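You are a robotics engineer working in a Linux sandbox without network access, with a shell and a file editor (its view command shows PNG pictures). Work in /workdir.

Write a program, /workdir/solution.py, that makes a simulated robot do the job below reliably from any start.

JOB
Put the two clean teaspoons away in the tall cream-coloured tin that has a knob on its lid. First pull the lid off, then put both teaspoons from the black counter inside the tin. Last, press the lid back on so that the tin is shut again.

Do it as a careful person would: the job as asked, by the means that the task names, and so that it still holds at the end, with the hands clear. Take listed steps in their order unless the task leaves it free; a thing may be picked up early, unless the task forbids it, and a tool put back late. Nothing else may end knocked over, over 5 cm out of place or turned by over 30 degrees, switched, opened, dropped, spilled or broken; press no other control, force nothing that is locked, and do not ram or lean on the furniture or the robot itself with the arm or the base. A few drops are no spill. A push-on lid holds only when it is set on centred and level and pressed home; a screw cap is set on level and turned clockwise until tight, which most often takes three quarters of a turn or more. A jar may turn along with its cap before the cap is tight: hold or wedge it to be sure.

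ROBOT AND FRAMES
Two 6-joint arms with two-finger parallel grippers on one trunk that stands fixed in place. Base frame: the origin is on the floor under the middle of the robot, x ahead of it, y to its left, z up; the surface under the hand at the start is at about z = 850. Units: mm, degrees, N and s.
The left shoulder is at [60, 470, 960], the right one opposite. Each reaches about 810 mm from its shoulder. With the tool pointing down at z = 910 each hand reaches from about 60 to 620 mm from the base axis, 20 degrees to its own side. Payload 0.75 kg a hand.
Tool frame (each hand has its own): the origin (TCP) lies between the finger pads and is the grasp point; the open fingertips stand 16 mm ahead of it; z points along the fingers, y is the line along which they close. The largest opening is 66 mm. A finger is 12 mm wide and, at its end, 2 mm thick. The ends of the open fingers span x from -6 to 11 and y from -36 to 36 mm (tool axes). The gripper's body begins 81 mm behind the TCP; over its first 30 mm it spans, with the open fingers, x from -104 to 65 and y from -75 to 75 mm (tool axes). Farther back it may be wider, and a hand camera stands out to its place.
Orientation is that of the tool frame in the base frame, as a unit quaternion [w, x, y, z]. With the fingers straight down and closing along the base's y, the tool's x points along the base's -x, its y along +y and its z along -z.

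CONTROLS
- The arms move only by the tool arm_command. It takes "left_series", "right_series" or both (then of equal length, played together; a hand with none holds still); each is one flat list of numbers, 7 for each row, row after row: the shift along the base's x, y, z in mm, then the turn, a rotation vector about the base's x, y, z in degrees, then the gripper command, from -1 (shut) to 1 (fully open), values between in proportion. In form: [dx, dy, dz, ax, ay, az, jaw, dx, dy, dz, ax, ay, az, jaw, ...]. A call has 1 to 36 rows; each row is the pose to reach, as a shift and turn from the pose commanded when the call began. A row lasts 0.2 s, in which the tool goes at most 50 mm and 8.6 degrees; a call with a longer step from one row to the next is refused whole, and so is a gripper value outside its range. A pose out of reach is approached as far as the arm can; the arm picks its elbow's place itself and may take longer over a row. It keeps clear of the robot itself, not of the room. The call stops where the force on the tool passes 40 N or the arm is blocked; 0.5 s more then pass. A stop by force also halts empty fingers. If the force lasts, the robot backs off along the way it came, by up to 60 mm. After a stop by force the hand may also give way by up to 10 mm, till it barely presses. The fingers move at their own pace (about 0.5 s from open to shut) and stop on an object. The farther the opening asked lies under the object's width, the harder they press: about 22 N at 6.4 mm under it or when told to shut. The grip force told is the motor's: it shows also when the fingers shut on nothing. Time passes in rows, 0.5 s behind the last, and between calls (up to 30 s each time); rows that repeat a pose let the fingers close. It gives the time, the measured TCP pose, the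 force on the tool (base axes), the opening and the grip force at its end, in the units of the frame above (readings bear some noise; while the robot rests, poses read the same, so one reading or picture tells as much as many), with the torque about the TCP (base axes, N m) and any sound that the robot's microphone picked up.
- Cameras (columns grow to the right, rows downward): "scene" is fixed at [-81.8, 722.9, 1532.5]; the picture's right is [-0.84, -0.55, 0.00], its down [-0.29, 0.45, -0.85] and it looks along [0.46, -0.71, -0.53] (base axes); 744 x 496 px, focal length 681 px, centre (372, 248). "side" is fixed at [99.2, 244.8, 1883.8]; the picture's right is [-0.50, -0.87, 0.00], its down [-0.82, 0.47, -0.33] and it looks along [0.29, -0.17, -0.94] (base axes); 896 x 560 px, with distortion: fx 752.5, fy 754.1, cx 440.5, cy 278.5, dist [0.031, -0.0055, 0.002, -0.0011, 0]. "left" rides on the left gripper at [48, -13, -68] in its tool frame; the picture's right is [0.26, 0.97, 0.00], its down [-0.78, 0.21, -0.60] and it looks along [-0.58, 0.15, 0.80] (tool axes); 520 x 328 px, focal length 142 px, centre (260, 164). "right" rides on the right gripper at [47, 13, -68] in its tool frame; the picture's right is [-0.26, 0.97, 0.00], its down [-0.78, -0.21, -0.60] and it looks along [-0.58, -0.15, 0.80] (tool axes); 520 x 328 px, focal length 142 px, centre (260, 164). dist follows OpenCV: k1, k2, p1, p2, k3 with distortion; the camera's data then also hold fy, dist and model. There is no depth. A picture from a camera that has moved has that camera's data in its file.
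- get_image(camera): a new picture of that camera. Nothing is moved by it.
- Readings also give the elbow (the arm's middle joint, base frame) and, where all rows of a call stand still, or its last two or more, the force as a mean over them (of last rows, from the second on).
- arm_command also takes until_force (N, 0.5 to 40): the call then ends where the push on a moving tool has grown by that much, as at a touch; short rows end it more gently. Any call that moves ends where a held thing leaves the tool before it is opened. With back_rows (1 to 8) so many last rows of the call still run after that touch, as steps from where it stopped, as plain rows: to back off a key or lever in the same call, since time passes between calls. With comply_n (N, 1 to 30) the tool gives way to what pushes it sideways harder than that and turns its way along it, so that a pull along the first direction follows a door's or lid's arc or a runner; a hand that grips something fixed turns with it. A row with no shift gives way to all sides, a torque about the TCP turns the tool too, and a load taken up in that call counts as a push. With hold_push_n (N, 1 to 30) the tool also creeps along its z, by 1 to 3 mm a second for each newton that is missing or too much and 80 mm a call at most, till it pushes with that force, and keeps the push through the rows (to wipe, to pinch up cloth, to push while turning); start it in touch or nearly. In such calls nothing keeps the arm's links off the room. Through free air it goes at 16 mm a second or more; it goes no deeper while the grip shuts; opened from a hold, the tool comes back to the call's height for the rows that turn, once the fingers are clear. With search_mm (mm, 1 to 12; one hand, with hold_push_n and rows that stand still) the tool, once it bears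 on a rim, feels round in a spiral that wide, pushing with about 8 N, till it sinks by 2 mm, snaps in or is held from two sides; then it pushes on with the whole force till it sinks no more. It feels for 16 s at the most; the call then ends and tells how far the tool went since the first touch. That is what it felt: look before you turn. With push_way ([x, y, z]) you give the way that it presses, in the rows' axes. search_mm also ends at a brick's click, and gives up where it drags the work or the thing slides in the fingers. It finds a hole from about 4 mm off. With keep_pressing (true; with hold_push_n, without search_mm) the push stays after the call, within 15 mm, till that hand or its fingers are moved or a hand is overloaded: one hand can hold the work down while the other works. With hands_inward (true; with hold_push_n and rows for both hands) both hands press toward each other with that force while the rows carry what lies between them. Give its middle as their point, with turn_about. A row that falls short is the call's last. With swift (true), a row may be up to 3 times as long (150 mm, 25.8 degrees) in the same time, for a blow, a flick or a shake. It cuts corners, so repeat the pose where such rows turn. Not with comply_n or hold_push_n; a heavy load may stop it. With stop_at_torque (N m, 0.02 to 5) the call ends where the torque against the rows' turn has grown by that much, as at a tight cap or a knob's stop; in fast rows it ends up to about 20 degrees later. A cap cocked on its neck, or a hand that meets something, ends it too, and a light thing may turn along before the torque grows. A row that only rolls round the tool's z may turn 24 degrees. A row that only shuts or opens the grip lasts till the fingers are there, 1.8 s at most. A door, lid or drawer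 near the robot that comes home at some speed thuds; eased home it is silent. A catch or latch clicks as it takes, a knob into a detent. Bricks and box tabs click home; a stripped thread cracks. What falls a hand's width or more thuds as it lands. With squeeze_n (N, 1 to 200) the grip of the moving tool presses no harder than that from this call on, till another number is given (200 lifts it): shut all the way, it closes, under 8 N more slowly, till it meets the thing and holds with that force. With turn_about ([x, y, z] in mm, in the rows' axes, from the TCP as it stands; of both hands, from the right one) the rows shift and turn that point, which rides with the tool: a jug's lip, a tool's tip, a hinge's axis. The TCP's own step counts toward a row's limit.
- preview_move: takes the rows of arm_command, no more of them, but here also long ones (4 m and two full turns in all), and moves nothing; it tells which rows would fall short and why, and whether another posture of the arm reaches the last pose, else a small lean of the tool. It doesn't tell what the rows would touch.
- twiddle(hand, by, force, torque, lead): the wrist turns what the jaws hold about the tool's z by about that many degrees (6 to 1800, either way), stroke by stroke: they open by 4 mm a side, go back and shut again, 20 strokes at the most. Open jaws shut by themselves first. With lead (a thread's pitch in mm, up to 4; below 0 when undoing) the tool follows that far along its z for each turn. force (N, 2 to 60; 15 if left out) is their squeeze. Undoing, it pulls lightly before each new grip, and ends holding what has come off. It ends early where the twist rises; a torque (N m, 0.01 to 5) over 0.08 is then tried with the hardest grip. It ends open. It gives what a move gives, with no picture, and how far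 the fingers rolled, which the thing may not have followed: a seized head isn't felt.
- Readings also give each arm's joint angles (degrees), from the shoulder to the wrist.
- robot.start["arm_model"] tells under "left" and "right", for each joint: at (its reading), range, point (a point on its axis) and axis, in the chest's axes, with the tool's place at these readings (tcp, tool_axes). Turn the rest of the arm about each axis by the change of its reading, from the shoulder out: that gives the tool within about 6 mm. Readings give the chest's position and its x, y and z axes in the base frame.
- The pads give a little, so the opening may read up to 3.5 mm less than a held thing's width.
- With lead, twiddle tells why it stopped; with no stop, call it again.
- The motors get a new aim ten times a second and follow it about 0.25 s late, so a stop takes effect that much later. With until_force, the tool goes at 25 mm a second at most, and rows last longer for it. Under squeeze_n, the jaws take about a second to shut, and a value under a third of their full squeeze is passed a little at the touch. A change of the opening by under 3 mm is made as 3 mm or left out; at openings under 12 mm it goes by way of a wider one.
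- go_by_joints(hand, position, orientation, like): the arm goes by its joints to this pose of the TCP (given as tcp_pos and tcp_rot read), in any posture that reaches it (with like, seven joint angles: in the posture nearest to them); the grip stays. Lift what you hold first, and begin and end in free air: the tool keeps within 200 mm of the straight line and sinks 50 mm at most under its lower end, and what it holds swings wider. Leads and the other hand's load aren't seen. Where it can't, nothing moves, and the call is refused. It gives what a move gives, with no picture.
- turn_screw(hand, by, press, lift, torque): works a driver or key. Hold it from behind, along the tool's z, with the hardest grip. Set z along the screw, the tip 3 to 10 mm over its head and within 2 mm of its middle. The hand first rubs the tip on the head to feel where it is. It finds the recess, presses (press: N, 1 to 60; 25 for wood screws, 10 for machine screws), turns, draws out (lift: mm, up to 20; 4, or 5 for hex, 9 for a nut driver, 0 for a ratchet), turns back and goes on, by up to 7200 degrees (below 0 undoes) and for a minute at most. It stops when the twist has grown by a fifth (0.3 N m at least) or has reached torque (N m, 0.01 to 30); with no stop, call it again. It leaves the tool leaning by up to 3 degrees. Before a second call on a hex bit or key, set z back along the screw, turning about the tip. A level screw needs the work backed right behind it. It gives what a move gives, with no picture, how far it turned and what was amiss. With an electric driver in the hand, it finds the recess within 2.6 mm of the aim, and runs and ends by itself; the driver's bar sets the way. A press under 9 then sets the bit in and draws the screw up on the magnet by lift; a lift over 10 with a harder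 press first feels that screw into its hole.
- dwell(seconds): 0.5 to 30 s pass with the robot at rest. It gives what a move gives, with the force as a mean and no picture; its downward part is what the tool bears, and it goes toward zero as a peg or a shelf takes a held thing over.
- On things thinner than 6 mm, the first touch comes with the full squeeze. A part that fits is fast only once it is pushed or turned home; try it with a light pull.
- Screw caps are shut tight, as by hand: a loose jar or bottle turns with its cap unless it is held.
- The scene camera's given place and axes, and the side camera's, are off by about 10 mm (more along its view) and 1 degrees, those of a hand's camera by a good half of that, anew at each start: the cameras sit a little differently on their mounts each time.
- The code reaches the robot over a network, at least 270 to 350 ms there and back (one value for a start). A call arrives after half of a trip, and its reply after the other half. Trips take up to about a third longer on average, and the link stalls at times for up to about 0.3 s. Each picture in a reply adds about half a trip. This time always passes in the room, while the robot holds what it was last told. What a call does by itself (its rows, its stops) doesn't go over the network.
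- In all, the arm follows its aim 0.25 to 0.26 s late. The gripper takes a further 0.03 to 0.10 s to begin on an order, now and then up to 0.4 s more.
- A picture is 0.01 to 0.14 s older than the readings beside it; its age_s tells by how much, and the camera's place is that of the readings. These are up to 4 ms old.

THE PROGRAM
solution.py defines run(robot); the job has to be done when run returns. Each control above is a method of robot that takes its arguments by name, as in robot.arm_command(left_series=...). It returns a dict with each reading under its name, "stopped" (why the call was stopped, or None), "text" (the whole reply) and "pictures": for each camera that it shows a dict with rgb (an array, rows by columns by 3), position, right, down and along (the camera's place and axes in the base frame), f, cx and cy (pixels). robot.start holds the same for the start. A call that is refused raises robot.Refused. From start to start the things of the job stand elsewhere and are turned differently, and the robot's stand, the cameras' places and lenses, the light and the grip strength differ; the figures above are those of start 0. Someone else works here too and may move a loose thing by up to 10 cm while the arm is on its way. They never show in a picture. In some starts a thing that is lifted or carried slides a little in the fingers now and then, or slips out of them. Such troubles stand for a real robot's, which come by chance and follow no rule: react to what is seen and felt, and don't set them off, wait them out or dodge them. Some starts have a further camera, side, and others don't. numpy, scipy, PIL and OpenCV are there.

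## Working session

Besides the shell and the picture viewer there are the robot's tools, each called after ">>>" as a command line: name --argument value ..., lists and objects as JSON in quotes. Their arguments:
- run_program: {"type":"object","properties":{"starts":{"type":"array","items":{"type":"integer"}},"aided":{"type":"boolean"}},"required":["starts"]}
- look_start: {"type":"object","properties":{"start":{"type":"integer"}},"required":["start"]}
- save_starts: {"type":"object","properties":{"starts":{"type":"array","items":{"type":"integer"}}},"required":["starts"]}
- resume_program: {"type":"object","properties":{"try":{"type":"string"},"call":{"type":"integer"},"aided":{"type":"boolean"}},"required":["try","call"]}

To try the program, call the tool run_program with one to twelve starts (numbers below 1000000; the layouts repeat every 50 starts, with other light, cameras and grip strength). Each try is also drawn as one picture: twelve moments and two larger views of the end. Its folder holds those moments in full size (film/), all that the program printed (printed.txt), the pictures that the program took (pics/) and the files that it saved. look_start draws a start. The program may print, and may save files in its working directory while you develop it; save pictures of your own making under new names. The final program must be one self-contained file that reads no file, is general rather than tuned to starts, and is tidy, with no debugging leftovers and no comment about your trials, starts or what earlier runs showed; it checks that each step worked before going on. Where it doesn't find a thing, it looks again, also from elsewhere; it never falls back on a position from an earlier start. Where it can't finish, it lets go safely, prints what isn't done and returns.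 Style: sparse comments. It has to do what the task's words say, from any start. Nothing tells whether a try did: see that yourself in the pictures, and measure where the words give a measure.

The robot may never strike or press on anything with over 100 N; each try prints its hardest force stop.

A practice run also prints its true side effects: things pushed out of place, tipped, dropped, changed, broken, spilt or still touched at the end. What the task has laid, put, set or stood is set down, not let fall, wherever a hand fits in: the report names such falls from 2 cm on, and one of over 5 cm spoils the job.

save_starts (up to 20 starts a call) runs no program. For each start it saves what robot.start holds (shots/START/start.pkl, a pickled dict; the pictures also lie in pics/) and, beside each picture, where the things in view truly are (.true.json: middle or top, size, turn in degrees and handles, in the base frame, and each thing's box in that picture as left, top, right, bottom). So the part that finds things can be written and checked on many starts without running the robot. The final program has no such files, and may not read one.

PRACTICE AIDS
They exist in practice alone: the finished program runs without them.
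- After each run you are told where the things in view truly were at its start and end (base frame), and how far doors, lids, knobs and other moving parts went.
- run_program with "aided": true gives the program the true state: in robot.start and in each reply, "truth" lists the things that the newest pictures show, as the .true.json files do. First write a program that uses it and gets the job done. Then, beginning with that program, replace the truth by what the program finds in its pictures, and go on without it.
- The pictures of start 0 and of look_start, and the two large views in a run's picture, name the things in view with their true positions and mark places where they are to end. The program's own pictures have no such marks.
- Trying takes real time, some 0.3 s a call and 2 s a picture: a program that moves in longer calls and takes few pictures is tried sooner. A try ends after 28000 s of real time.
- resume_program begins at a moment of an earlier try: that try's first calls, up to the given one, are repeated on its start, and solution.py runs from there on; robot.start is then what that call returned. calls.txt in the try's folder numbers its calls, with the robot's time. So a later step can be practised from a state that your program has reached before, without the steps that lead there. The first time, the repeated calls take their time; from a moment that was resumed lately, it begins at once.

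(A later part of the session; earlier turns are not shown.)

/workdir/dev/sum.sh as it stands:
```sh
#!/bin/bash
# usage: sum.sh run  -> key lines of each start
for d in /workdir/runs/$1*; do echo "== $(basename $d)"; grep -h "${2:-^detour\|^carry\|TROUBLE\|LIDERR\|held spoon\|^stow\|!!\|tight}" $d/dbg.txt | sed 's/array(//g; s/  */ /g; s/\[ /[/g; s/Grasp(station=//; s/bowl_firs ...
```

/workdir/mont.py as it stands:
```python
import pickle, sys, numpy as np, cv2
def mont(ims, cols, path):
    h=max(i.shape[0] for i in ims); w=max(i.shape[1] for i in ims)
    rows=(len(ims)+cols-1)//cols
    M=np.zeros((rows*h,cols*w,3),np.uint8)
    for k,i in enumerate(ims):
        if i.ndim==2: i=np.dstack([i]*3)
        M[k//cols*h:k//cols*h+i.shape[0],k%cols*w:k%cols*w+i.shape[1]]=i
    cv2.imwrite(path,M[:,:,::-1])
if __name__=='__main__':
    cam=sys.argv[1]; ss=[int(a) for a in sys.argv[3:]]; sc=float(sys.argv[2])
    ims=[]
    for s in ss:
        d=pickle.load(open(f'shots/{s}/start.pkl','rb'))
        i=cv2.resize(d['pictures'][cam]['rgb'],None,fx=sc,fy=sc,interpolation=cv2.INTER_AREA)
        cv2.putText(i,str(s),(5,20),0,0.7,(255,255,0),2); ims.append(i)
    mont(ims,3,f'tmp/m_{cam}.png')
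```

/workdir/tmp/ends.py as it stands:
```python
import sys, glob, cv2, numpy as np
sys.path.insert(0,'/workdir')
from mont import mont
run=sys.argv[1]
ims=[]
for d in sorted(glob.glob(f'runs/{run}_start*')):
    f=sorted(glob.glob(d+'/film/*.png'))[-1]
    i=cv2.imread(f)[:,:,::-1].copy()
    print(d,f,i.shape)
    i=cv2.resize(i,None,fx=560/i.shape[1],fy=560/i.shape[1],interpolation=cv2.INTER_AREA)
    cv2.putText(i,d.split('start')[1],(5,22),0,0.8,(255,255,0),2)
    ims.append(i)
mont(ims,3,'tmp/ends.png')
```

>>> run_program --starts '[1084,1085,1086,1087,1088,1089,1090,1091,1092,1093,1094,1095]'

```text
start 1084: the program ran to its end; ended at 358 s after 189 calls; force stops 0; side effects: none; picture: runs/064_start1084/film.png
truly, at the start (base frame, mm): tea canister middle [548.0, 0.0, 917.0], turned -76.0 degrees; teaspoon middle [410.0, 150.0, 857.0], turned -90.0 degrees; teaspoon middle [430.0, -240.0, 857.0], turned -90.0 degrees; can of tomatoes middle [330.0, -50.0, 905.0], turned -90.0 degrees; lid middle [548.0, 0.0, 993.0], turned -76.0 degrees; garlic bulb middle [569.0, 469.0, 877.0], turned -90.0 degrees; garlic skin middle [558.0, 466.0, 866.0], turned -90.0 degrees; garlic skin middle [563.0, 455.0, 866.0], turned -90.0 degrees; garlic skin middle [579.0, 457.0, 866.0], turned -90.0 degrees; garlic skin middle [579.0, 474.0, 866.0], turned -90.0 degrees; ramekin middle [350.0, -410.0, 873.0], turned -90.0 degrees
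truly, at the end (base frame, mm): tea canister middle [548.0, -5.0, 917.0], turned -77.0 degrees; teaspoon middle [553.0, -8.0, 910.0], turned 125.0 degrees; teaspoon middle [546.0, -3.0, 906.0], turned -132.0 degrees; ramekin middle [350.0, -410.0, 873.0], turned -90.0 degrees; garlic bulb middle [569.0, 469.0, 877.0], turned -90.0 degrees; garlic skin middle [558.0, 466.0, 866.0], turned -90.0 degrees; kitchen scale middle [390.0, -630.0, 859.0], turned -90.0 degrees; garlic skin middle [563.0, 455.0, 866.0], turned -90.0 degrees; mortar middle [598.0, -462.0, 895.0], turned -90.0 degrees; garlic skin middle [579.0, 457.0, 866.0], turned -90.0 degrees; garlic skin middle [579.0, 474.0, 866.0], turned -90.0 degrees; kitchen scale tare button middle [304.0, -685.0, 869.0], slid to -0.0 (shut 0.0, open 2.0); pestle middle [620.0, -670.0, 869.0], turned -65.0 degrees; bowl middle [750.0, 450.0, 884.0], turned -90.0 degrees
truly, parts that move: kitchen scale tare button slides from 0 (shut) to 2 (open) mm: -0 at the start, -0 to -0 on the way, -0 at the end

start 1085: the program ran to its end; ended at 559 s after 284 calls; force stops 0; side effects: none; picture: runs/064_start1085/film.png
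truly, at the start (base frame, mm): tea canister middle [583.0, 43.0, 917.0], turned -125.0 degrees; teaspoon middle [410.0, 150.0, 857.0], turned -90.0 degrees; teaspoon middle [430.0, -240.0, 857.0], turned -90.0 degrees; can of tomatoes middle [330.0, -50.0, 905.0], turned -90.0 degrees; lid middle [583.0, 43.0, 993.0], turned -125.0 degrees; ramekin middle [350.0, -410.0, 873.0], turned -90.0 degrees
truly, at the end (base frame, mm): tea canister middle [584.0, 42.0, 917.0], turned -127.0 degrees; teaspoon middle [592.0, 51.0, 908.0], turned 138.0 degrees; teaspoon middle [584.0, 42.0, 906.0], turned -131.0 degrees; ramekin middle [350.0, -410.0, 873.0], turned -90.0 degrees; garlic bulb middle [569.0, 469.0, 877.0], turned -90.0 degrees; kitchen scale middle [390.0, -630.0, 859.0], turned -90.0 degrees; mortar middle [598.0, -462.0, 895.0], turned -90.0 degrees; garlic skin middle [558.0, 466.0, 866.0], turned -90.0 degrees; garlic skin middle [563.0, 455.0, 866.0], turned -90.0 degrees; garlic skin middle [565.0, 476.0, 866.0], turned -90.0 degrees; garlic skin middle [579.0, 457.0, 866.0], turned -90.0 degrees; garlic skin middle [579.0, 474.0, 866.0], turned -90.0 degrees; kitchen scale tare button middle [304.0, -685.0, 869.0], slid to -0.0 (shut 0.0, open 2.0); pestle middle [620.0, -670.0, 869.0], turned -65.0 degrees
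truly, parts that move: kitchen scale tare button slides from 0 (shut) to 2 (open) mm: -0 at the start, -0 to -0 on the way, -0 at the end
  trouble: close_tin 190 the lid does not go home
  trouble: close_tin 234 the lid does not go home

start 1086: the program ran to its end; ended at 547 s after 257 calls; force stops 0; side effects: none; picture: runs/064_start1086/film.png
truly, at the start (base frame, mm): tea canister middle [574.0, -26.0, 917.0], turned -165.0 degrees; teaspoon middle [410.0, 150.0, 857.0], turned -90.0 degrees; teaspoon middle [430.0, -240.0, 857.0], turned -90.0 degrees; can of tomatoes middle [330.0, -50.0, 905.0], turned -90.0 degrees; lid middle [574.0, -26.0, 993.0], turned -165.0 degrees; garlic bulb middle [569.0, 469.0, 877.0], turned -90.0 degrees; garlic skin middle [558.0, 467.0, 866.0], turned -90.0 degrees; garlic skin middle [563.0, 456.0, 866.0], turned -90.0 degrees; garlic skin middle [565.0, 476.0, 866.0], turned -90.0 degrees; garlic skin middle [578.0, 457.0, 866.0], turned -90.0 degrees; garlic skin middle [579.0, 474.0, 866.0], turned -90.0 degrees; ramekin middle [350.0, -410.0, 873.0], turned -90.0 degrees
truly, at the end (base frame, mm): tea canister middle [573.0, -26.0, 917.0], turned -168.0 degrees; teaspoon middle [573.0, -26.0, 906.0], turned 144.0 degrees; teaspoon middle [567.0, -22.0, 907.0], turned -123.0 degrees; ramekin middle [350.0, -410.0, 873.0], turned -90.0 degrees; garlic bulb middle [569.0, 469.0, 877.0], turned -90.0 degrees; kitchen scale middle [390.0, -630.0, 859.0], turned -90.0 degrees; mortar middle [598.0, -462.0, 895.0], turned -90.0 degrees; garlic skin middle [558.0, 467.0, 866.0], turned -90.0 degrees; garlic skin middle [563.0, 456.0, 866.0], turned -90.0 degrees; garlic skin middle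 [565.0, 476.0, 866.0], turned -90.0 degrees; garlic skin middle [578.0, 457.0, 866.0], turned -90.0 degrees; garlic skin middle [579.0, 474.0, 866.0], turned -90.0 degrees; kitchen scale tare button middle [304.0, -685.0, 869.0], slid to -0.0 (shut 0.0, open 2.0); pestle middle [620.0, -670.0, 869.0], turned -65.0 degrees
truly, parts that move: kitchen scale tare button slides from 0 (shut) to 2 (open) mm: -0 at the start, -0 to -0 on the way, -0 at the end; dial turns from 0 (shut) to 355 (open) degrees: 0 at the start, 0 to 0 on the way, 0 at the end
  trouble: stow_spoon 92 a teaspoon is not where it was

start 1087: the program ran to its end; ended at 375 s after 193 calls; force stops 0; side effects: none; picture: runs/064_start1087/film.png
truly, at the start (base frame, mm): tea canister middle [579.0, 7.0, 917.0], turned 55.0 degrees; teaspoon middle [410.0, 250.0, 857.0], turned -90.0 degrees; teaspoon middle [430.0, -140.0, 857.0], turned -90.0 degrees; can of tomatoes middle [330.0, 50.0, 905.0], turned -90.0 degrees; lid middle [579.0, 7.0, 993.0], turned 55.0 degrees; ramekin middle [350.0, -310.0, 873.0], turned -90.0 degrees
truly, at the end (base frame, mm): tea canister middle [577.0, 5.0, 917.0], turned 54.0 degrees; teaspoon middle [591.0, -3.0, 916.0], turned 121.0 degrees; teaspoon middle [578.0, 4.0, 906.0], turned -149.0 degrees; kitchen scale middle [390.0, -530.0, 859.0], turned -90.0 degrees; kitchen scale tare button middle [304.0, -585.0, 869.0], slid to -0.0 (shut 0.0, open 2.0); ramekin middle [350.0, -310.0, 873.0], turned -90.0 degrees; garlic bulb middle [569.0, 569.0, 877.0], turned -90.0 degrees; garlic skin middle [558.0, 566.0, 866.0], turned -90.0 degrees; garlic skin middle [563.0, 555.0, 866.0], turned -90.0 degrees; mortar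 middle [598.0, -362.0, 895.0], turned -90.0 degrees; garlic skin middle [579.0, 557.0, 866.0], turned -90.0 degrees; garlic skin middle [579.0, 574.0, 866.0], turned -90.0 degrees; pestle middle [620.0, -570.0, 869.0], turned -65.0 degrees
truly, parts that move: kitchen scale tare button slides from 0 (shut) to 2 (open) mm: -0 at the start, -0 to -0 on the way, -0 at the end

start 1088: the program ran to its end; ended at 527 s after 261 calls; force stops 0; side effects: none; picture: runs/064_start1088/film.png
truly, at the start (base frame, mm): tea canister middle [603.0, 49.0, 917.0], turned -150.0 degrees; teaspoon middle [410.0, 250.0, 857.0], turned -90.0 degrees; teaspoon middle [430.0, -140.0, 857.0], turned -90.0 degrees; can of tomatoes middle [330.0, 50.0, 905.0], turned -90.0 degrees; kitchen scale tare button middle [304.0, -585.0, 869.0], slid to -0.0 (shut 0.0, open 2.0); kitchen scale middle [390.0, -530.0, 859.0], turned -90.0 degrees; ramekin middle [350.0, -310.0, 873.0], turned -90.0 degrees; lid middle [603.0, 49.0, 993.0], turned -150.0 degrees; mortar middle [598.0, -362.0, 895.0], turned -90.0 degrees; pestle middle [620.0, -570.0, 869.0], turned -65.0 degrees
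truly, at the end (base frame, mm): tea canister middle [601.0, 49.0, 917.0], turned -160.0 degrees; teaspoon middle [606.0, 52.0, 908.0], turned 141.0 degrees; teaspoon middle [600.0, 50.0, 906.0], turned -132.0 degrees; kitchen scale middle [390.0, -530.0, 859.0], turned -90.0 degrees; kitchen scale tare button middle [304.0, -585.0, 869.0], slid to -0.0 (shut 0.0, open 2.0); ramekin middle [350.0, -310.0, 873.0], turned -90.0 degrees; garlic bulb middle [569.0, 569.0, 877.0], turned -90.0 degrees; mortar middle [598.0, -362.0, 895.0], turned -90.0 degrees; garlic skin middle [558.0, 567.0, 866.0], turned -90.0 degrees; garlic skin middle [563.0, 556.0, 866.0], turned -90.0 degrees; garlic skin middle [578.0, 557.0, 866.0], turned -90.0 degrees; garlic skin middle [579.0, 574.0, 866.0], turned -90.0 degrees; pestle middle [620.0, -570.0, 869.0], turned -65.0 degrees
truly, parts that move: kitchen scale tare button slides from 0 (shut) to 2 (open) mm: -0 at the start, -0 to -0 on the way, -0 at the end; dial turns from 0 (shut) to 355 (open) degrees: 0 at the start, 0 to 0 on the way, 0 at the end
  trouble: stow_spoon 134 something slipped out of the right hand

start 1089: the program ran to its end; ended at 371 s after 190 calls; force stops 0; side effects: none; picture: runs/064_start1089/film.png
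truly, at the start (base frame, mm): tea canister middle [541.0, 86.0, 917.0], turned -162.0 degrees; teaspoon middle [410.0, 250.0, 857.0], turned -90.0 degrees; teaspoon middle [430.0, -140.0, 857.0], turned -90.0 degrees; kitchen scale tare button middle [304.0, -585.0, 869.0], slid to -0.0 (shut 0.0, open 2.0); kitchen scale middle [390.0, -530.0, 859.0], turned -90.0 degrees; can of tomatoes middle [330.0, 50.0, 905.0], turned -90.0 degrees; lid middle [541.0, 86.0, 993.0], turned -162.0 degrees; ramekin middle [350.0, -310.0, 873.0], turned -90.0 degrees; mortar middle [598.0, -362.0, 895.0], turned -90.0 degrees; pestle middle [620.0, -570.0, 869.0], turned -65.0 degrees
truly, at the end (base frame, mm): tea canister middle [540.0, 85.0, 917.0], turned -163.0 degrees; teaspoon middle [556.0, 79.0, 917.0], turned 141.0 degrees; teaspoon middle [537.0, 90.0, 906.0], turned -148.0 degrees; kitchen scale middle [390.0, -530.0, 859.0], turned -90.0 degrees; kitchen scale tare button middle [304.0, -585.0, 869.0], slid to -0.0 (shut 0.0, open 2.0); ramekin middle [350.0, -310.0, 873.0], turned -90.0 degrees; garlic bulb middle [569.0, 569.0, 877.0], turned -90.0 degrees; garlic skin middle [558.0, 567.0, 866.0], turned -90.0 degrees; garlic skin middle [563.0, 556.0, 866.0], turned -90.0 degrees; mortar middle [598.0, -362.0, 895.0], turned -90.0 degrees; garlic skin middle [565.0, 576.0, 866.0], turned -90.0 degrees; garlic skin middle [578.0, 557.0, 866.0], turned -90.0 degrees; pestle middle [620.0, -570.0, 869.0], turned -65.0 degrees; lid middle [540.0, 85.0, 993.0], turned -159.0 degrees
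truly, parts that move: kitchen scale tare button slides from 0 (shut) to 2 (open) mm: -0 at the start, -0 to -0 on the way, -0 at the end; left crockery cupboard door turns from 0 (shut) to 108 (open) degrees: 0 at the start, 0 to 0 on the way, 0 at the end; right crockery cupboard door turns from 0 (shut) to 108 (open) degrees: 0 at the start, 0 to 0 on the way, 0 at the end

start 1090: the program ran to its end; ended at 675 s after 331 calls; force stops 0; side effects: none; picture: runs/064_start1090/film.png
truly, at the start (base frame, mm): tea canister middle [622.0, 68.0, 917.0], turned 159.0 degrees; teaspoon middle [410.0, 250.0, 857.0], turned -90.0 degrees; teaspoon middle [430.0, -140.0, 857.0], turned -90.0 degrees; can of tomatoes middle [330.0, 50.0, 905.0], turned -90.0 degrees; kitchen scale tare button middle [304.0, -585.0, 869.0], slid to -0.0 (shut 0.0, open 2.0); kitchen scale middle [390.0, -530.0, 859.0], turned -90.0 degrees; ramekin middle [350.0, -310.0, 873.0], turned -90.0 degrees; lid middle [622.0, 68.0, 993.0], turned 159.0 degrees; mortar middle [598.0, -362.0, 895.0], turned -90.0 degrees; pestle middle [620.0, -570.0, 869.0], turned -65.0 degrees
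truly, at the end (base frame, mm): tea canister middle [619.0, 67.0, 917.0], turned 159.0 degrees; teaspoon middle [627.0, 62.0, 914.0], turned 134.0 degrees; teaspoon middle [618.0, 72.0, 908.0], turned -150.0 degrees; kitchen scale middle [390.0, -530.0, 859.0], turned -90.0 degrees; ramekin middle [350.0, -310.0, 873.0], turned -90.0 degrees; garlic bulb middle [569.0, 569.0, 877.0], turned -90.0 degrees; garlic skin middle [558.0, 567.0, 866.0], turned -90.0 degrees; garlic skin middle [563.0, 556.0, 866.0], turned -90.0 degrees; mortar middle [598.0, -362.0, 895.0], turned -90.0 degrees; garlic skin middle [578.0, 557.0, 866.0], turned -90.0 degrees; pestle middle [620.0, -570.0, 869.0], turned -65.0 degrees
truly, parts that move: kitchen scale tare button slides from 0 (shut) to 2 (open) mm: -0 at the start, -0 to -0 on the way, -0 at the end; dial turns from 0 (shut) to 355 (open) degrees: 0 at the start, 0 to 0 on the way, 0 at the end; left crockery cupboard door turns from 0 (shut) to 108 (open) degrees: 0 at the start, 0 to 0 on the way, 0 at the end; right crockery cupboard door turns from 0 (shut) to 108 (open) degrees: 0 at the start, 0 to 0 on the way, 0 at the end
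  trouble: stow_spoon 90 a teaspoon is not where it was
  trouble: close_tin 249 the lid did not stay on

start 1091: the program ran to its end; ended at 372 s after 191 calls; force stops 0; side effects: none; picture: runs/064_start1091/film.png
truly, at the start (base frame, mm): tea canister middle [531.0, 83.0, 917.0], turned -147.0 degrees; teaspoon middle [410.0, 150.0, 857.0], turned -90.0 degrees; teaspoon middle [430.0, -240.0, 857.0], turned -90.0 degrees; can of tomatoes middle [330.0, -50.0, 905.0], turned -90.0 degrees; lid middle [531.0, 83.0, 993.0], turned -147.0 degrees; ramekin middle [350.0, -410.0, 873.0], turned -90.0 degrees
truly, at the end (base frame, mm): tea canister middle [530.0, 84.0, 917.0], turned -147.0 degrees; teaspoon middle [545.0, 83.0, 916.0], turned 148.0 degrees; teaspoon middle [533.0, 83.0, 906.0], turned -116.0 degrees; ramekin middle [350.0, -410.0, 873.0], turned -90.0 degrees; garlic bulb middle [569.0, 469.0, 877.0], turned -90.0 degrees; mortar middle [598.0, -462.0, 895.0], turned -90.0 degrees; kitchen scale middle [390.0, -630.0, 859.0], turned -90.0 degrees; garlic skin middle [558.0, 467.0, 866.0], turned -90.0 degrees; garlic skin middle [563.0, 456.0, 866.0], turned -90.0 degrees; garlic skin middle [578.0, 457.0, 866.0], turned -90.0 degrees; kitchen scale tare button middle [304.0, -685.0, 869.0], slid to -0.0 (shut 0.0, open 2.0); pestle middle [620.0, -670.0, 869.0], turned -65.0 degrees; lid middle [530.0, 84.0, 993.0], turned -147.0 degrees
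truly, parts that move: kitchen scale tare button slides from 0 (shut) to 2 (open) mm: -0 at the start, -0 to -0 on the way, -0 at the end

start 1092: the program ran to its end; ended at 359 s after 188 calls; force stops 0; side effects: none; picture: runs/064_start1092/film.png
truly, at the start (base frame, mm): tea canister middle [562.0, -16.0, 917.0], turned -146.0 degrees; teaspoon middle [460.0, 200.0, 857.0], turned -90.0 degrees; teaspoon middle [480.0, -190.0, 857.0], turned -90.0 degrees; can of tomatoes middle [380.0, 0.0, 905.0], turned -90.0 degrees; lid middle [562.0, -16.0, 993.0], turned -146.0 degrees; ramekin middle [400.0, -360.0, 873.0], turned -90.0 degrees
truly, at the end (base frame, mm): tea canister middle [561.0, -18.0, 917.0], turned -146.0 degrees; teaspoon middle [567.0, -14.0, 907.0], turned 126.0 degrees; teaspoon middle [568.0, -6.0, 917.0], turned -131.0 degrees; ramekin middle [400.0, -360.0, 873.0], turned -90.0 degrees; kitchen scale middle [440.0, -580.0, 859.0], turned -90.0 degrees; kitchen scale tare button middle [354.0, -635.0, 869.0], slid to -0.0 (shut 0.0, open 2.0); garlic bulb middle [619.0, 519.0, 877.0], turned -90.0 degrees; garlic skin middle [608.0, 517.0, 866.0], turned -90.0 degrees; garlic skin middle [613.0, 506.0, 866.0], turned -90.0 degrees; mortar middle [648.0, -412.0, 895.0], turned -90.0 degrees; garlic skin middle [628.0, 507.0, 866.0], turned -90.0 degrees; garlic skin middle [629.0, 524.0, 866.0], turned -90.0 degrees; pestle middle [670.0, -620.0, 869.0], turned -65.0 degrees
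truly, parts that move: kitchen scale tare button slides from 0 (shut) to 2 (open) mm: -0 at the start, -0 to -0 on the way, -0 at the end

start 1093: the program ran to its end; ended at 362 s after 186 calls; force stops 0; side effects: none; picture: runs/064_start1093/film.png
truly, at the start (base frame, mm): tea canister middle [574.0, -95.0, 917.0], turned -8.0 degrees; teaspoon middle [460.0, 200.0, 857.0], turned -90.0 degrees; teaspoon middle [480.0, -190.0, 857.0], turned -90.0 degrees; can of tomatoes middle [380.0, 0.0, 905.0], turned -90.0 degrees; lid middle [574.0, -95.0, 993.0], turned -8.0 degrees; ramekin middle [400.0, -360.0, 873.0], turned -90.0 degrees
truly, at the end (base frame, mm): tea canister middle [574.0, -98.0, 917.0], turned -6.0 degrees; teaspoon middle [569.0, -82.0, 915.0], turned -48.0 degrees; teaspoon middle [573.0, -97.0, 905.0], turned 43.0 degrees; ramekin middle [400.0, -360.0, 873.0], turned -90.0 degrees; kitchen scale middle [440.0, -580.0, 859.0], turned -90.0 degrees; kitchen scale tare button middle [354.0, -635.0, 869.0], slid to -0.0 (shut 0.0, open 2.0); mortar middle [648.0, -412.0, 895.0], turned -90.0 degrees; pestle middle [670.0, -620.0, 869.0], turned -65.0 degrees
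truly, parts that move: kitchen scale tare button slides from 0 (shut) to 2 (open) mm: -0 at the start, -0 to -0 on the way, -0 at the end

start 1094: the program ran to its end; ended at 353 s after 187 calls; force stops 0; side effects: none; picture: runs/064_start1094/film.png
truly, at the start (base frame, mm): tea canister middle [627.0, -76.0, 917.0], turned 63.0 degrees; teaspoon middle [460.0, 150.0, 857.0], turned -90.0 degrees; teaspoon middle [480.0, -240.0, 857.0], turned -90.0 degrees; can of tomatoes middle [380.0, -50.0, 905.0], turned -90.0 degrees; lid middle [627.0, -76.0, 993.0], turned 63.0 degrees; garlic bulb middle [619.0, 469.0, 877.0], turned -90.0 degrees; garlic skin middle [608.0, 467.0, 866.0], turned -90.0 degrees; ramekin middle [400.0, -410.0, 873.0], turned -90.0 degrees; garlic skin middle [613.0, 456.0, 866.0], turned -90.0 degrees; garlic skin middle [615.0, 476.0, 866.0], turned -90.0 degrees
truly, at the end (base frame, mm): tea canister middle [626.0, -78.0, 917.0], turned 65.0 degrees; teaspoon middle [620.0, -64.0, 914.0], turned -38.0 degrees; teaspoon middle [638.0, -82.0, 913.0], turned -151.0 degrees; ramekin middle [400.0, -410.0, 873.0], turned -90.0 degrees; kitchen scale middle [440.0, -630.0, 859.0], turned -90.0 degrees; kitchen scale tare button middle [354.0, -685.0, 869.0], slid to -0.0 (shut 0.0, open 2.0); garlic bulb middle [619.0, 469.0, 877.0], turned -90.0 degrees; garlic skin middle [608.0, 467.0, 866.0], turned -90.0 degrees; garlic skin middle [613.0, 456.0, 866.0], turned -90.0 degrees; mortar middle [648.0, -462.0, 895.0], turned -90.0 degrees; garlic skin middle [615.0, 476.0, 866.0], turned -90.0 degrees; garlic skin middle [628.0, 457.0, 866.0], turned -90.0 degrees
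truly, parts that move: kitchen scale tare button slides from 0 (shut) to 2 (open) mm: -0 at the start, -0 to -0 on the way, -0 at the end

start 1095: the program ran to its end; ended at 691 s after 318 calls; force stops 0; side effects: none; picture: runs/064_start1095/film.png
truly, at the start (base frame, mm): tea canister middle [563.0, 28.0, 917.0], turned 102.0 degrees; teaspoon middle [410.0, 150.0, 857.0], turned -90.0 degrees; teaspoon middle [430.0, -240.0, 857.0], turned -90.0 degrees; can of tomatoes middle [330.0, -50.0, 905.0], turned -90.0 degrees; lid middle [563.0, 28.0, 993.0], turned 102.0 degrees; ramekin middle [350.0, -410.0, 873.0], turned -90.0 degrees
truly, at the end (base frame, mm): tea canister middle [563.0, 30.0, 917.0], turned 101.0 degrees; teaspoon middle [563.0, 30.0, 906.0], turned 124.0 degrees; teaspoon middle [571.0, 21.0, 908.0], turned -139.0 degrees; ramekin middle [350.0, -410.0, 873.0], turned -90.0 degrees; garlic bulb middle [569.0, 469.0, 877.0], turned -90.0 degrees; garlic skin middle [558.0, 466.0, 866.0], turned -90.0 degrees; mortar middle [598.0, -462.0, 895.0], turned -90.0 degrees; kitchen scale middle [390.0, -630.0, 859.0], turned -90.0 degrees; garlic skin middle [563.0, 455.0, 866.0], turned -90.0 degrees; garlic skin middle [579.0, 457.0, 866.0], turned -90.0 degrees; kitchen scale tare button middle [304.0, -685.0, 869.0], slid to -0.0 (shut 0.0, open 2.0); pestle middle [620.0, -670.0, 869.0], turned -65.0 degrees; bowl middle [750.0, 450.0, 884.0], turned -90.0 degrees
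truly, parts that move: kitchen scale tare button slides from 0 (shut) to 2 (open) mm: -0 at the start, -0 to -0 on the way, -0 at the end; dial turns from 0 (shut) to 355 (open) degrees: 0 at the start, 0 to 0 on the way, 0 at the end
  trouble: stow_spoon 91 a teaspoon is not where it was
  trouble: stow_spoon 198 something slipped out of the left hand
```

```bash
cd /workdir && dev/sum.sh 064 '^carry\|^relay\|TROUBLE\|!!\|hook\|tight\|LIDERR'; python3 tmp/ends.py 064 >/dev/null
```

```text
== 064_start1084
carry right [608. -176. 850.] 54 -15 29.4
 !! pop 
carry right [607.8 -172. 850. ] 54 -15 11.2
 hook 180
 !! snap 
== 064_start1085
carry left [608. 208. 850.] 54 -15 28.5
 !! pop 
 tight route -1.5 [99.0, 99.0, 81.0, 93.0, 19.0, 99.0, 38.0, 58.0, 42.0]
carry left [609.4 209.9 850. ] 51 -15 10.3
 tight route -1.0 [99.0, 99.0, 84.0, 99.0, 20.0, 99.0, 22.0, 59.0, 43.0]
TROUBLE close_tin the lid does not go home
carry left [610.4 210. 850. ] 51 -15 10.6
 tight route -0.8 [99.0, 99.0, 85.0, 99.0, 19.0, 99.0, 23.0, 59.0, 42.0]
TROUBLE close_tin the lid does not go home
carry left [609.4 211. 850. ] 51 -15 10.2
 hook 180
 !! snap 
== 064_start1086
carry right [608. -176. 850.] 54 15 30.3
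 !! pop 
 tight route -2.4 [89.0, 84.0, 76.0, 92.0, 12.0, 99.0, 30.0, 58.0, 35.0]
TROUBLE stow_spoon a teaspoon is not where it was
 tight route -5.2 [99.0, 99.0, 73.0, 99.0, 29.0, 99.0, 70.0, 99.0, 18.0]
carry right [614.4 -172.8 850. ] 54 15 11.2
 hook 180
 !! snap 
== 064_start1087
carry left [584. 160. 850.] 57 -15 33.7
 !! pop 
carry left [586.7 152.5 850. ] 57 -15 15.7
 hook 90
 !! snap 
== 064_start1088
carry left [608. 232. 850.] 54 -15 31.0
 !! pop 
 !!  stopped in row 4 (right hand): the held thing left the tool; the commanded pose is now the measured one
TROUBLE stow_spoon something slipped out of the right hand
carry left [607.2 230.1 850. ] 54 -15 13.5
 hook 90
 !! snap 
== 064_start1089
carry left [608. 232. 850.] 48 -15 19.2
 !! pop 
 tight route -4.3 [99.0, 97.0, 81.0, 99.0, 18.0, 99.0, 36.0, 59.0, 42.0]
carry left [613.7 222.7 850. ] 48 -15 2.2
 hook 180
 !! snap 
== 064_start1090
carry left [632. 232. 850.] 57 -15 31.9
 !! pop 
TROUBLE stow_spoon a teaspoon is not where it was
carry left [627.9 228.3 850. ] 57 -15 15.7
 hook 90
 !! snap 
 !! pop 
TROUBLE close_tin the lid did not stay on
carry left [632. 232. 850.] 57 -15 32.0
 !! snap 
 !! pop 
carry left [634.2 229.4 850. ] 57 -15 15.7
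 hook 90
 !! snap 
== 064_start1091
carry left [584. 232. 850.] 48 -15 18.3
 !! pop 
 tight route -0.6 [99.0, 99.0, 82.0, 97.0, 27.0, 99.0, 38.0, 60.0, 50.0]
carry left [584.2 222.3 850. ] 48 -15 2.2
 hook 90
 !! snap 
== 064_start1092
carry right [632. -224. 850.] 51 -15 47.5
 !! pop 
 tight route -3.4 [99.0, 75.0, 75.0, 99.0, 35.0, 77.0, 73.0, 99.0, 22.0]
carry right [637.8 -225.1 850. ] 51 -15 6.7
 hook 180
 !! snap 
== 064_start1093
carry right [632. -272. 850.] 48 -30 70.7
 !! pop 
carry right [628.8 -263. 850. ] 48 -30 54.2
 hook 180
 !! snap 
== 064_start1094
carry right [656. -272. 850.] 60 -30 55.6
 !! pop 
carry right [654.7 -272.7 850. ] 60 -30 22.5
 hook 90
 !! snap 
== 064_start1095
carry left [608. 184. 850.] 48 -15 19.0
 !! pop 
TROUBLE stow_spoon a teaspoon is not where it was
 !!  stopped in row 4 (left hand): the held thing left the tool; the commanded pose is now the measured one
TROUBLE stow_spoon something slipped out of the left hand
carry left [608.1 173.7 850. ] 48 -15 2.2
 hook 180
 !! snap 
```

```bash
cd /workdir && awk '/^carry/{n++} n>=2' runs/064_start1085/dbg.txt | sed 's/array(//g; s/  */ /g; s/ e=\[.*//' | cut -c1-170 | head -60
```

```text
carry left [609.4 209.9 850. ] 51 -15 10.383852290721002
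[157] r travel t=334.6 p=[ 490.6 -63.4 1127.2] err=[ 0.7 -0.2 -0.8] tilt=36.0 F=[-19.0, -17.4, -10.9] w=65.5
 view 47 right [158]
 = tea [579.4 43.6 989.2] [0.8 1. ] 0.92 115 []
 view 48 right [159]
[160] l travel t=338.3 p=[ 529.8 108.9 1067.3] err=[-1. 1.6 -0.7] tilt=35.8 F=[-17.7, 13.2, -8.1] w=65.9
 view 49 left [161]
 = tea [585. 48.7 983.7] [ 0.8 -0.6] 1.0 146 []
[162] l travel t=341.1 p=[ 528.2 93.8 1053.4] err=[-0.8 0.1 -1.2] tilt=51.0 F=[17.7, -12.2, 3.1] w=65.9
 view 50 left [163]
 = tea [586.5 51.1 984. ] [ 0.3 -0. ] 1.0 107 []
[164] l travel t=345.1 p=[568.9 244.2 943.5] err=[ 0.5 -0.7 0.3] tilt=51.0 F=[2.7, -1.1, 5.1] w=65.9
 view 51 left [165]
 = lid [612.7 207.6 853.6] [-0.7 0.6] 0.93 178 []
[166] l move t=347.4 p=[596.2 224. 916.4] err=[1.4 1.1 1.4] tilt=51.4 F=[-14.2, 5.8, 4.0] w=65.9
 view 52 left [167]
 = lid [611.7 208.2 853.5] [-0.6 0.7] 0.9 193 []
[168] l move t=349.8 p=[612.1 208.5 896.4] err=[0.6 0.1 0.3] tilt=51.4 F=[-14.9, 6.8, 3.5] w=65.9
[169] l grip t=351.5 p=[612.8 208. 897.1] err=None tilt=51.1 F=[-9.2, 4.2, 2.3] w=18.6
 view 53 left [170]
 = lid [612.3 208.7 853.3] [-0.8 0.4] 0.81 145 []
[171] l move t=354.5 p=[613.6 208.4 950. ] err=[ 0.8 0.4 -2.1] tilt=50.7 F=[-1.3, -0.3, -10.2] w=18.6
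 make way
[172] r travel t=358.4 p=[ 390.9 -469. 1150. ] err=[0.9 1.1 0. ] tilt=20.0 F=[15.0, 1.8, 8.6] w=65.5
[173] l travel t=362.5 p=[ 587.6 49.9 1058.3] err=[ 0.5 -0.5 -1.5] tilt=51.1 F=[-16.2, 12.6, -5.3] w=18.6
 view 54 left [174]
 = lid [ 593.2 45.6 1012.4] [-11.9 10. ] 0.79 130 []
[175] r travel t=366.8 p=[ 489. -63.9 1128. ] err=[-1.6 -0.5 0.8] tilt=36.1 F=[-18.0, -17.9, -12.4] w=65.5
 view 55 right [176]
 drift [-0.8 -0.3 -0. ] 1.0 1.0 58
 view 56 left [177]
 = lid [ 593.8 45. 1012.7] [-12.3 10.1] 0.81 131 []
 view 57 right [178]
 drift [-1.2 -0.9 -0. ] 1.0 1.0 59
 view 58 left [179]
 = lid [ 593.8 45. 1012.7] [-12.4 10.1] 0.8 132 []
 view 59 right [180]
 drift [-1.6 -1.4 -0. ] 1.0 1.0 59
 tight route -1.0080691000528006 [99.0, 99.0, 84.0, 99.0, 20.0, 99.0, 22.0, 59.0, 43.0]
[181] l travel t=374.5 p=[610.7 203.9 953.8] err=[-0.8 -0.4 -2.4] tilt=35.6 F=[3.4, -2.2, 5.1] w=18.2
 view 60 left [182]
 = lid [607.7 205.9 908.2] [-2.6 3.5] 0.73 128 []
[183] l move t=377.3 p=[613.9 204.1 911.4] err=[1.4 0.5 2.1] tilt=32.6 F=[-19.7, 8.9, -1.5] w=18.2
[184] l move t=378.9 p=[612.1 204.3 898.3] err=[-0.4 0.7 -1. ] tilt=32.2 F=[1.5, -0.3, 5.7] w=18.2
[185] l move t=380.3 p=[614. 203.7 898.3] err=[1.5 0.1 3. ] tilt=32.4 F=[-19.8, 6.9, 1.7] w=18.2
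[186] l move t=381.8 p=[614.9 203.4 896.8] err=[ 2.4 -0.2 4.5] tilt=32.8 F=[6.8, -3.5, 9.2] w=18.2
[187] l move t=383.2 p=[615.2 203.5 896.6] err=[ 2.7 -0.1 7.3] tilt=33.2 F=[11.5, -5.4, 12.8] w=18.2
[188] l relax t=384.5 p=[615.2 203.5 896.7] err=None tilt=33.2 F=[7.9, -2.7, -0.8] w=18.2
[189] l grip t=386.4 p=[615.2 203.8 896.6] err=None tilt=33.2 F=[-1.0, 0.4, -1.6] w=65.9
[190] l move t=388.3 p=[592.5 221.2 957.6] err=[-1. 0.8 -0.8] tilt=32.9 F=[21.3, -7.7, -1.2] w=65.9
TROUBLE close_tin the lid does not go home
[191] l grip t=389.6 p=[592.2 221.4 957.5] err=None tilt=32.9 F=[18.9, -7.4, -1.8] w=65.9
[192] l travel t=393.4 p=[ 388.8 470.5 1150.7] err=[-1.2 0.6 0.7] tilt=19.9 F=[11.5, -0.4, 6.7] w=65.9
[193] r grip t=394.7 p=[ 490.2 -60.9 1128.1] err=None tilt=36.4 F=[1.8, 0.7, 3.4] w=65.5
[194] r travel t=398.5 p=[ 390.3 -471.2 1149.1] err=[ 0.3 -1.1 -0.9] tilt=20.2 F=[14.3, 0.3, 8.5] w=65.5
[195] l travel t=402.2 p=[ 531.3 107.7 1070.5] err=[-0. 0.9 2.5] tilt=36.2 F=[-17.4, 12.7, -7.1] w=65.9
 view 61 left [196]
 = tea [584.6 49. 984. ] [ 0.9 -0.7] 1.0 141 []
[197] l travel t=405.4 p=[541.8 253.5 990.2] err=[-0.6 1.2 -1.7] tilt=35.7 F=[16.9, -7.3, 1.6] w=65.9
 view 62 left [198]
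```

View /workdir/tmp/ends.png

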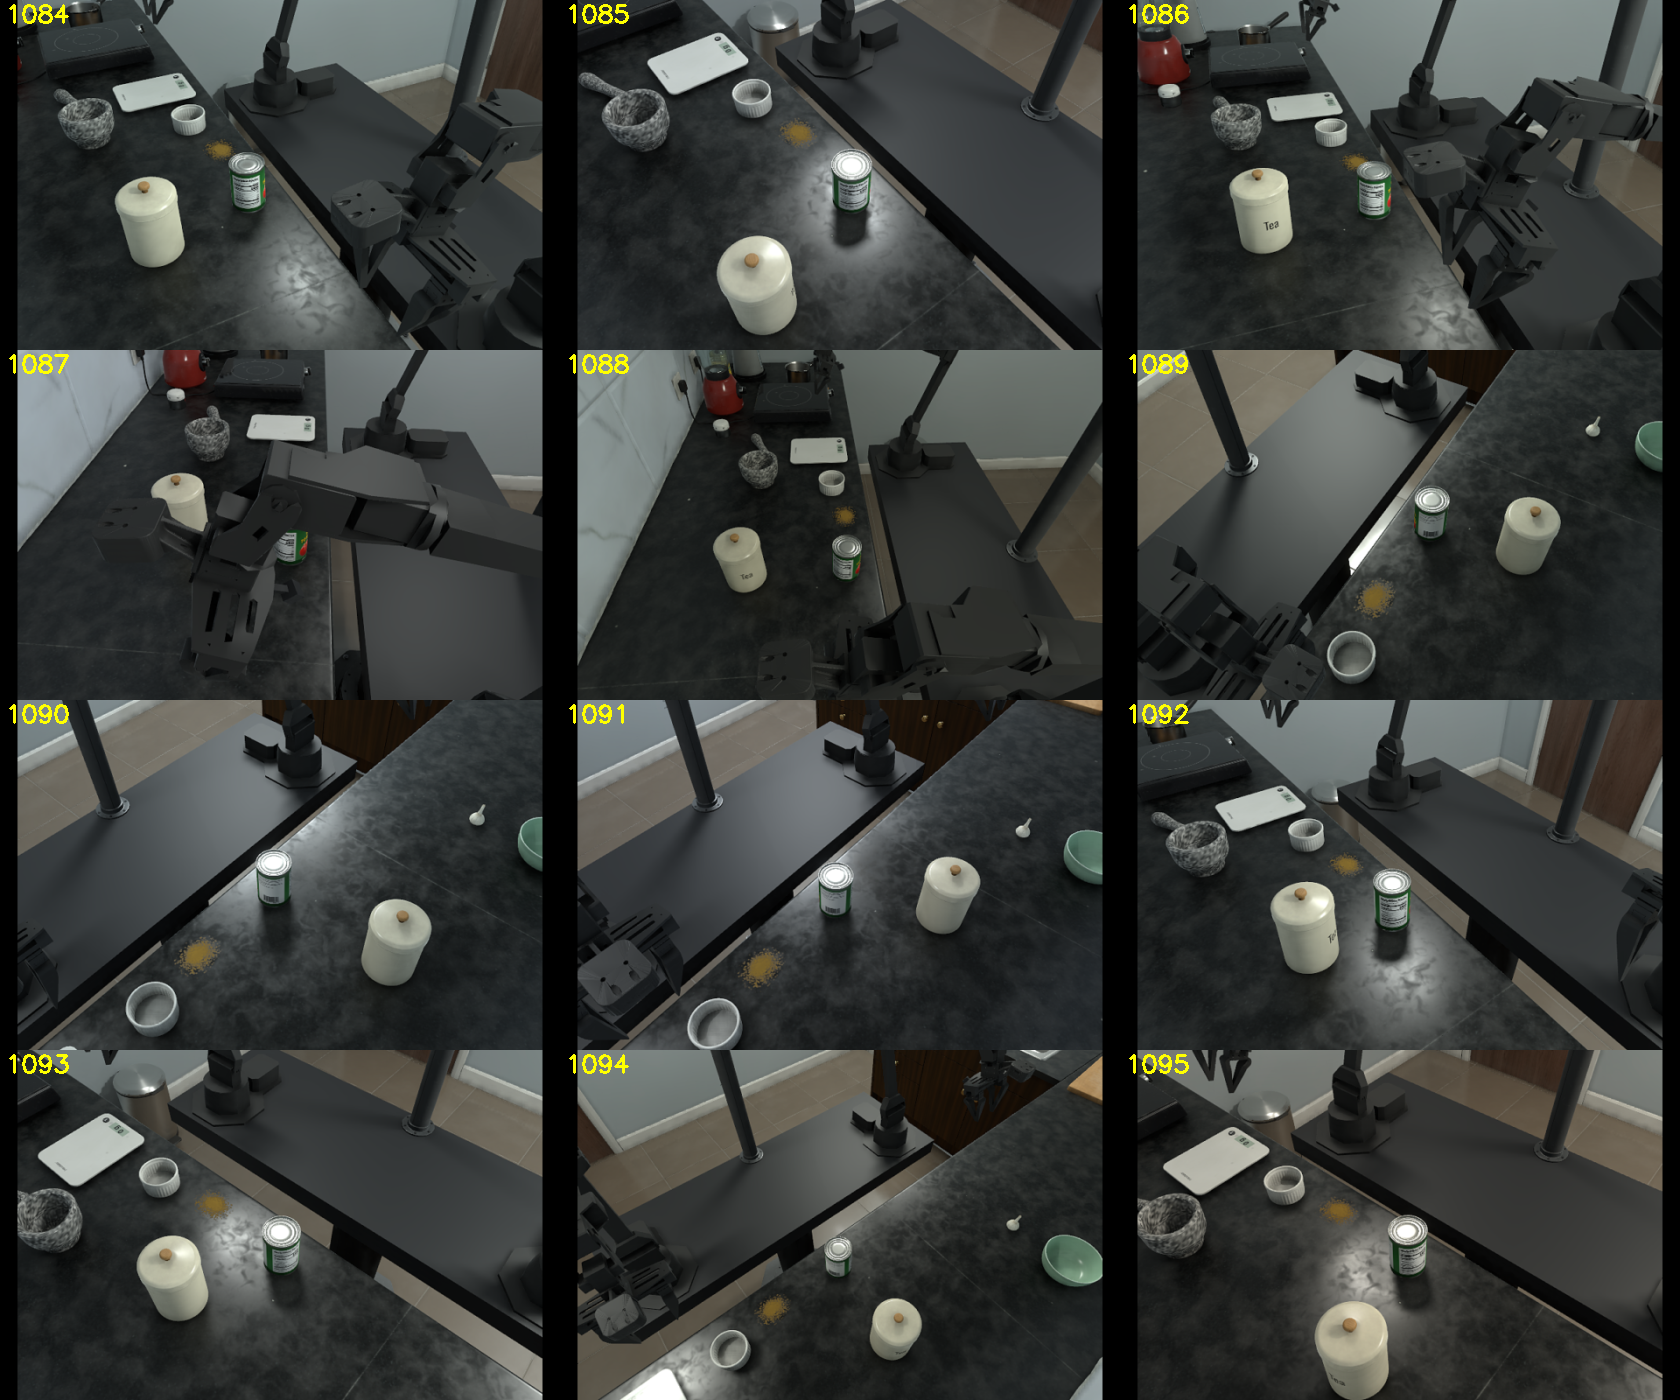

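```bash
cd /workdir && awk '/hook/{n++} n>=1' runs/064_start1090/dbg.txt | sed 's/array(//g; s/  */ /g; s/ e=\[.*//' | cut -c1-150 | head -62; grep -c "snap" runs/0[3-6]*/dbg.txt | grep -v ":[01]$" | tr '\n' ' '
```

```text
 hook 90
[235] l move t=514.9 p=[ 633.9 90.4 1051.8] err=[-0.7 -0.5 -3. ] tilt=59.5 F=[24.9, -14.6, 2.4] w=18.7
[236] l move t=516.1 p=[ 634.2 90.5 1043. ] err=[-0.4 -0.4 -1.8] tilt=59.5 F=[5.7, -3.3, 6.3] w=18.7
[237] l move t=517.4 p=[ 634. 91.2 1041.6] err=[-0.6 0.3 -3.2] tilt=59.5 F=[14.8, -8.8, -4.0] w=18.7
[238] l move t=518.6 p=[ 632.3 89.6 1042.8] err=[-2.3 -1.3 -2. ] tilt=59.4 F=[4.7, -1.5, -7.5] w=18.7
[239] l move t=519.9 p=[ 633.6 89.9 1045. ] err=[-1. -1. 0.2] tilt=59.9 F=[-16.3, 9.8, -1.6] w=18.7
[240] l move t=521.7 p=[ 634.5 91.8 1030.7] err=[-0.1 0.9 -2.1] tilt=59.6 F=[6.0, -3.2, 7.4] w=18.7
[241] l move t=523.7 p=[ 626. 79.2 1030.3] err=[ 1.3 2.2 -2.5] tilt=59.8 F=[25.4, -12.9, 1.5] w=18.7
[242] l move t=525.8 p=[ 618.2 69.4 1021.6] err=[ 0.5 2.3 -1.2] tilt=59.4 F=[6.0, -3.3, 5.7] w=18.7
[243] l move t=527.0 p=[ 619.9 70. 1020. ] err=[-1.2 -2. -1.8] tilt=59.3 F=[-15.7, 8.6, -2.5] w=18.7
[244] l move t=528.5 p=[ 621.4 72. 1017.3] err=[0.3 0. 1.5] tilt=59.6 F=[7.0, -4.9, 8.4] w=18.5
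 !! snap None
[245] l move t=529.9 p=[ 621.2 71.8 1015.4] err=[ 0.1 -0.2 3.6] tilt=59.8 F=[5.5, -4.5, 8.6] w=18.5
 !! pop None
[246] l grip t=532.1 p=[ 621.3 71. 1016.3] err=None tilt=60.2 F=[3.6, -3.4, 0.0] w=65.9
[247] l move t=534.0 p=[ 586.2 96.8 1062.1] err=[0.4 0.8 1. ] tilt=60.5 F=[17.3, -13.7, 1.5] w=65.9
[248] l travel t=536.5 p=[ 553.7 134.3 1072.9] err=[ 1.3 -0.1 0.6] tilt=36.4 F=[-14.0, 8.3, -6.8] w=65.9
 view 85 left [249]
 = tea [620.8 69.1 987.8] [ 1.1 -0.9] 0.95 186 []
TROUBLE close_tin the lid did not stay on
[250] l grip t=538.3 p=[ 553.9 134.4 1073.1] err=None tilt=36.4 F=[-9.6, 6.2, -4.2] w=65.9
[251] l travel t=541.7 p=[ 388.9 470. 1151.7] err=[-1.1 -0.1 1.7] tilt=20.3 F=[12.7, -1.0, 9.1] w=65.9
[252] r grip t=543.0 p=[ 496.6 -64.8 1105.9] err=None tilt=44.1 F=[-0.8, -1.7, 0.1] w=66.1
[253] r travel t=546.7 p=[ 389.6 -471.2 1150.1] err=[-0.4 -1.3 0.1] tilt=19.8 F=[12.0, 1.5, 8.4] w=66.1
[254] l travel t=550.3 p=[ 551.3 134.2 1074. ] err=[-0.4 0.2 1.7] tilt=36.3 F=[-17.8, 13.4, -7.9] w=65.9
 view 86 left [255]
 = tea [620.4 69.7 987.9] [ 1.1 -0.9] 0.95 186 []
carry left [632. 232. 850.] 57 -15 32.02090587599244
[256] r travel t=557.6 p=[ 494.8 -68.7 1105.3] err=[-1.1 -1.2 -0.6] tilt=43.9 F=[-16.0, -15.6, -8.9] w=66.1
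 view 87 right [257]
 = tea [621. 59.5 978.2] [1.4 1.2] 0.99 153 []
 view 88 right [258]
[259] l travel t=560.0 p=[ 550. 134.9 1070.7] err=[-1.3 0.3 -1.6] tilt=35.5 F=[21.0, -15.4, 6.8] w=65.9
 view 89 left [260]
 = tea [620.5 68.4 987.5] [ 1.2 -0.7] 0.96 183 []
[261] l travel t=562.8 p=[ 572.8 102.6 1061.3] err=[ 0. -0. -0.9] tilt=56.6 F=[19.9, -13.7, 3.3] w=65.9
 view 90 left [262]
 = lid [621.2 69.8 972.4] [-0.8 1.1] 0.72 170 []
[263] l move t=565.0 p=[ 600. 83.9 1031.8] err=[-0.2 -1.2 0.5] tilt=56.9 F=[-19.3, 11.9, -3.3] w=65.9
 view 91 left [264]
 = lid [621.4 69.8 971.9] [-0.9 0.9] 0.64 161 []
[265] l move t=567.3 p=[ 620.4 69.9 1013.6] err=[-0.4 -0.6 -0.9] tilt=57.3 F=[-21.3, 15.2, -4.2] w=65.9
[266] l move t=568.6 p=[ 622.2 71.4 1013.4] err=[ 1.4 0.9 -1.1] tilt=57.0 F=[-21.6, 15.1, -4.1] w=65.9
[267] l move t=569.8 p=[ 619.4 71. 1012.9] err=[-1.4 0.5 -1.6] tilt=56.7 F=[15.8, -12.0, -0.6] w=65.9
 !! snap None
[268] l move t=571.0 p=[ 620.9 69.6 1016.5] err=[ 0.1 -0.9 2. ] tilt=57.4 F=[-21.3, 13.2, -2.8] w=65.9
[269] l grip t=572.5 p=[ 621.3 69.6 1016.7] err=None tilt=57.6 F=[-18.7, 11.4, 0.2] w=18.7
 view 92 left [270]
 = lid [620.9 69.6 972.5] [ 2.5 -1.7] 0.54 123 []
 !! pop None
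[271] l move t=575.5 p=[ 620.7 69.5 1051.8] err=[-0.6 -0.1 -2.9] tilt=57.2 F=[-1.4, 1.5, -11.3] w=18.7
 view 93 right [272]
 drift [1. 1.5 0. ] 1.0 1.0 72
 view 94 left [273]
 = lid [ 620. 69.5 1007.6] [ 2.8 -1.7] 0.55 121 []
[274] l travel t=582.3 p=[633.8 232.6 953.2] err=[ 1.3 0.6 -1. ] tilt=57.6 F=[0.4, 0.8, 3.3] w=18.5
 view 95 left [275]
 = lid [633.5 232.5 909.9] [ 0.9 -0.8] 0.39 115 []
[276] l move t=584.9 p=[633.3 233. 909.1] err=[0.8 1. 0.9] tilt=57.5 F=[3.4, -0.7, 3.6] w=18.5
[277] l move t=586.6 p=[632.6 232.2 898.6] err=[0.1 0.2 0.4] tilt=57.5 F=[3.1, -0.3, 3.4] w=18.5
[278] l move t=587.8 p=[632.5 232.2 895.9] err=[0. 0.2 0.7] tilt=57.5 F=[2.9, -1.8, 3.2] w=18.5
[279] l move t=589.1 p=[632.3 232.1 894.1] err=[-0.2 0.1 1.9] tilt=57.5 F=[-2.5, 1.0, 6.2] w=18.5
runs/030_start160/dbg.txt:2 runs/031_start108/dbg.txt:3 runs/032_start123/dbg.txt:6 runs/033_start127/dbg.txt:3 runs/046_start1013/dbg.txt:2 runs/064_start1090/dbg.txt:3 
```

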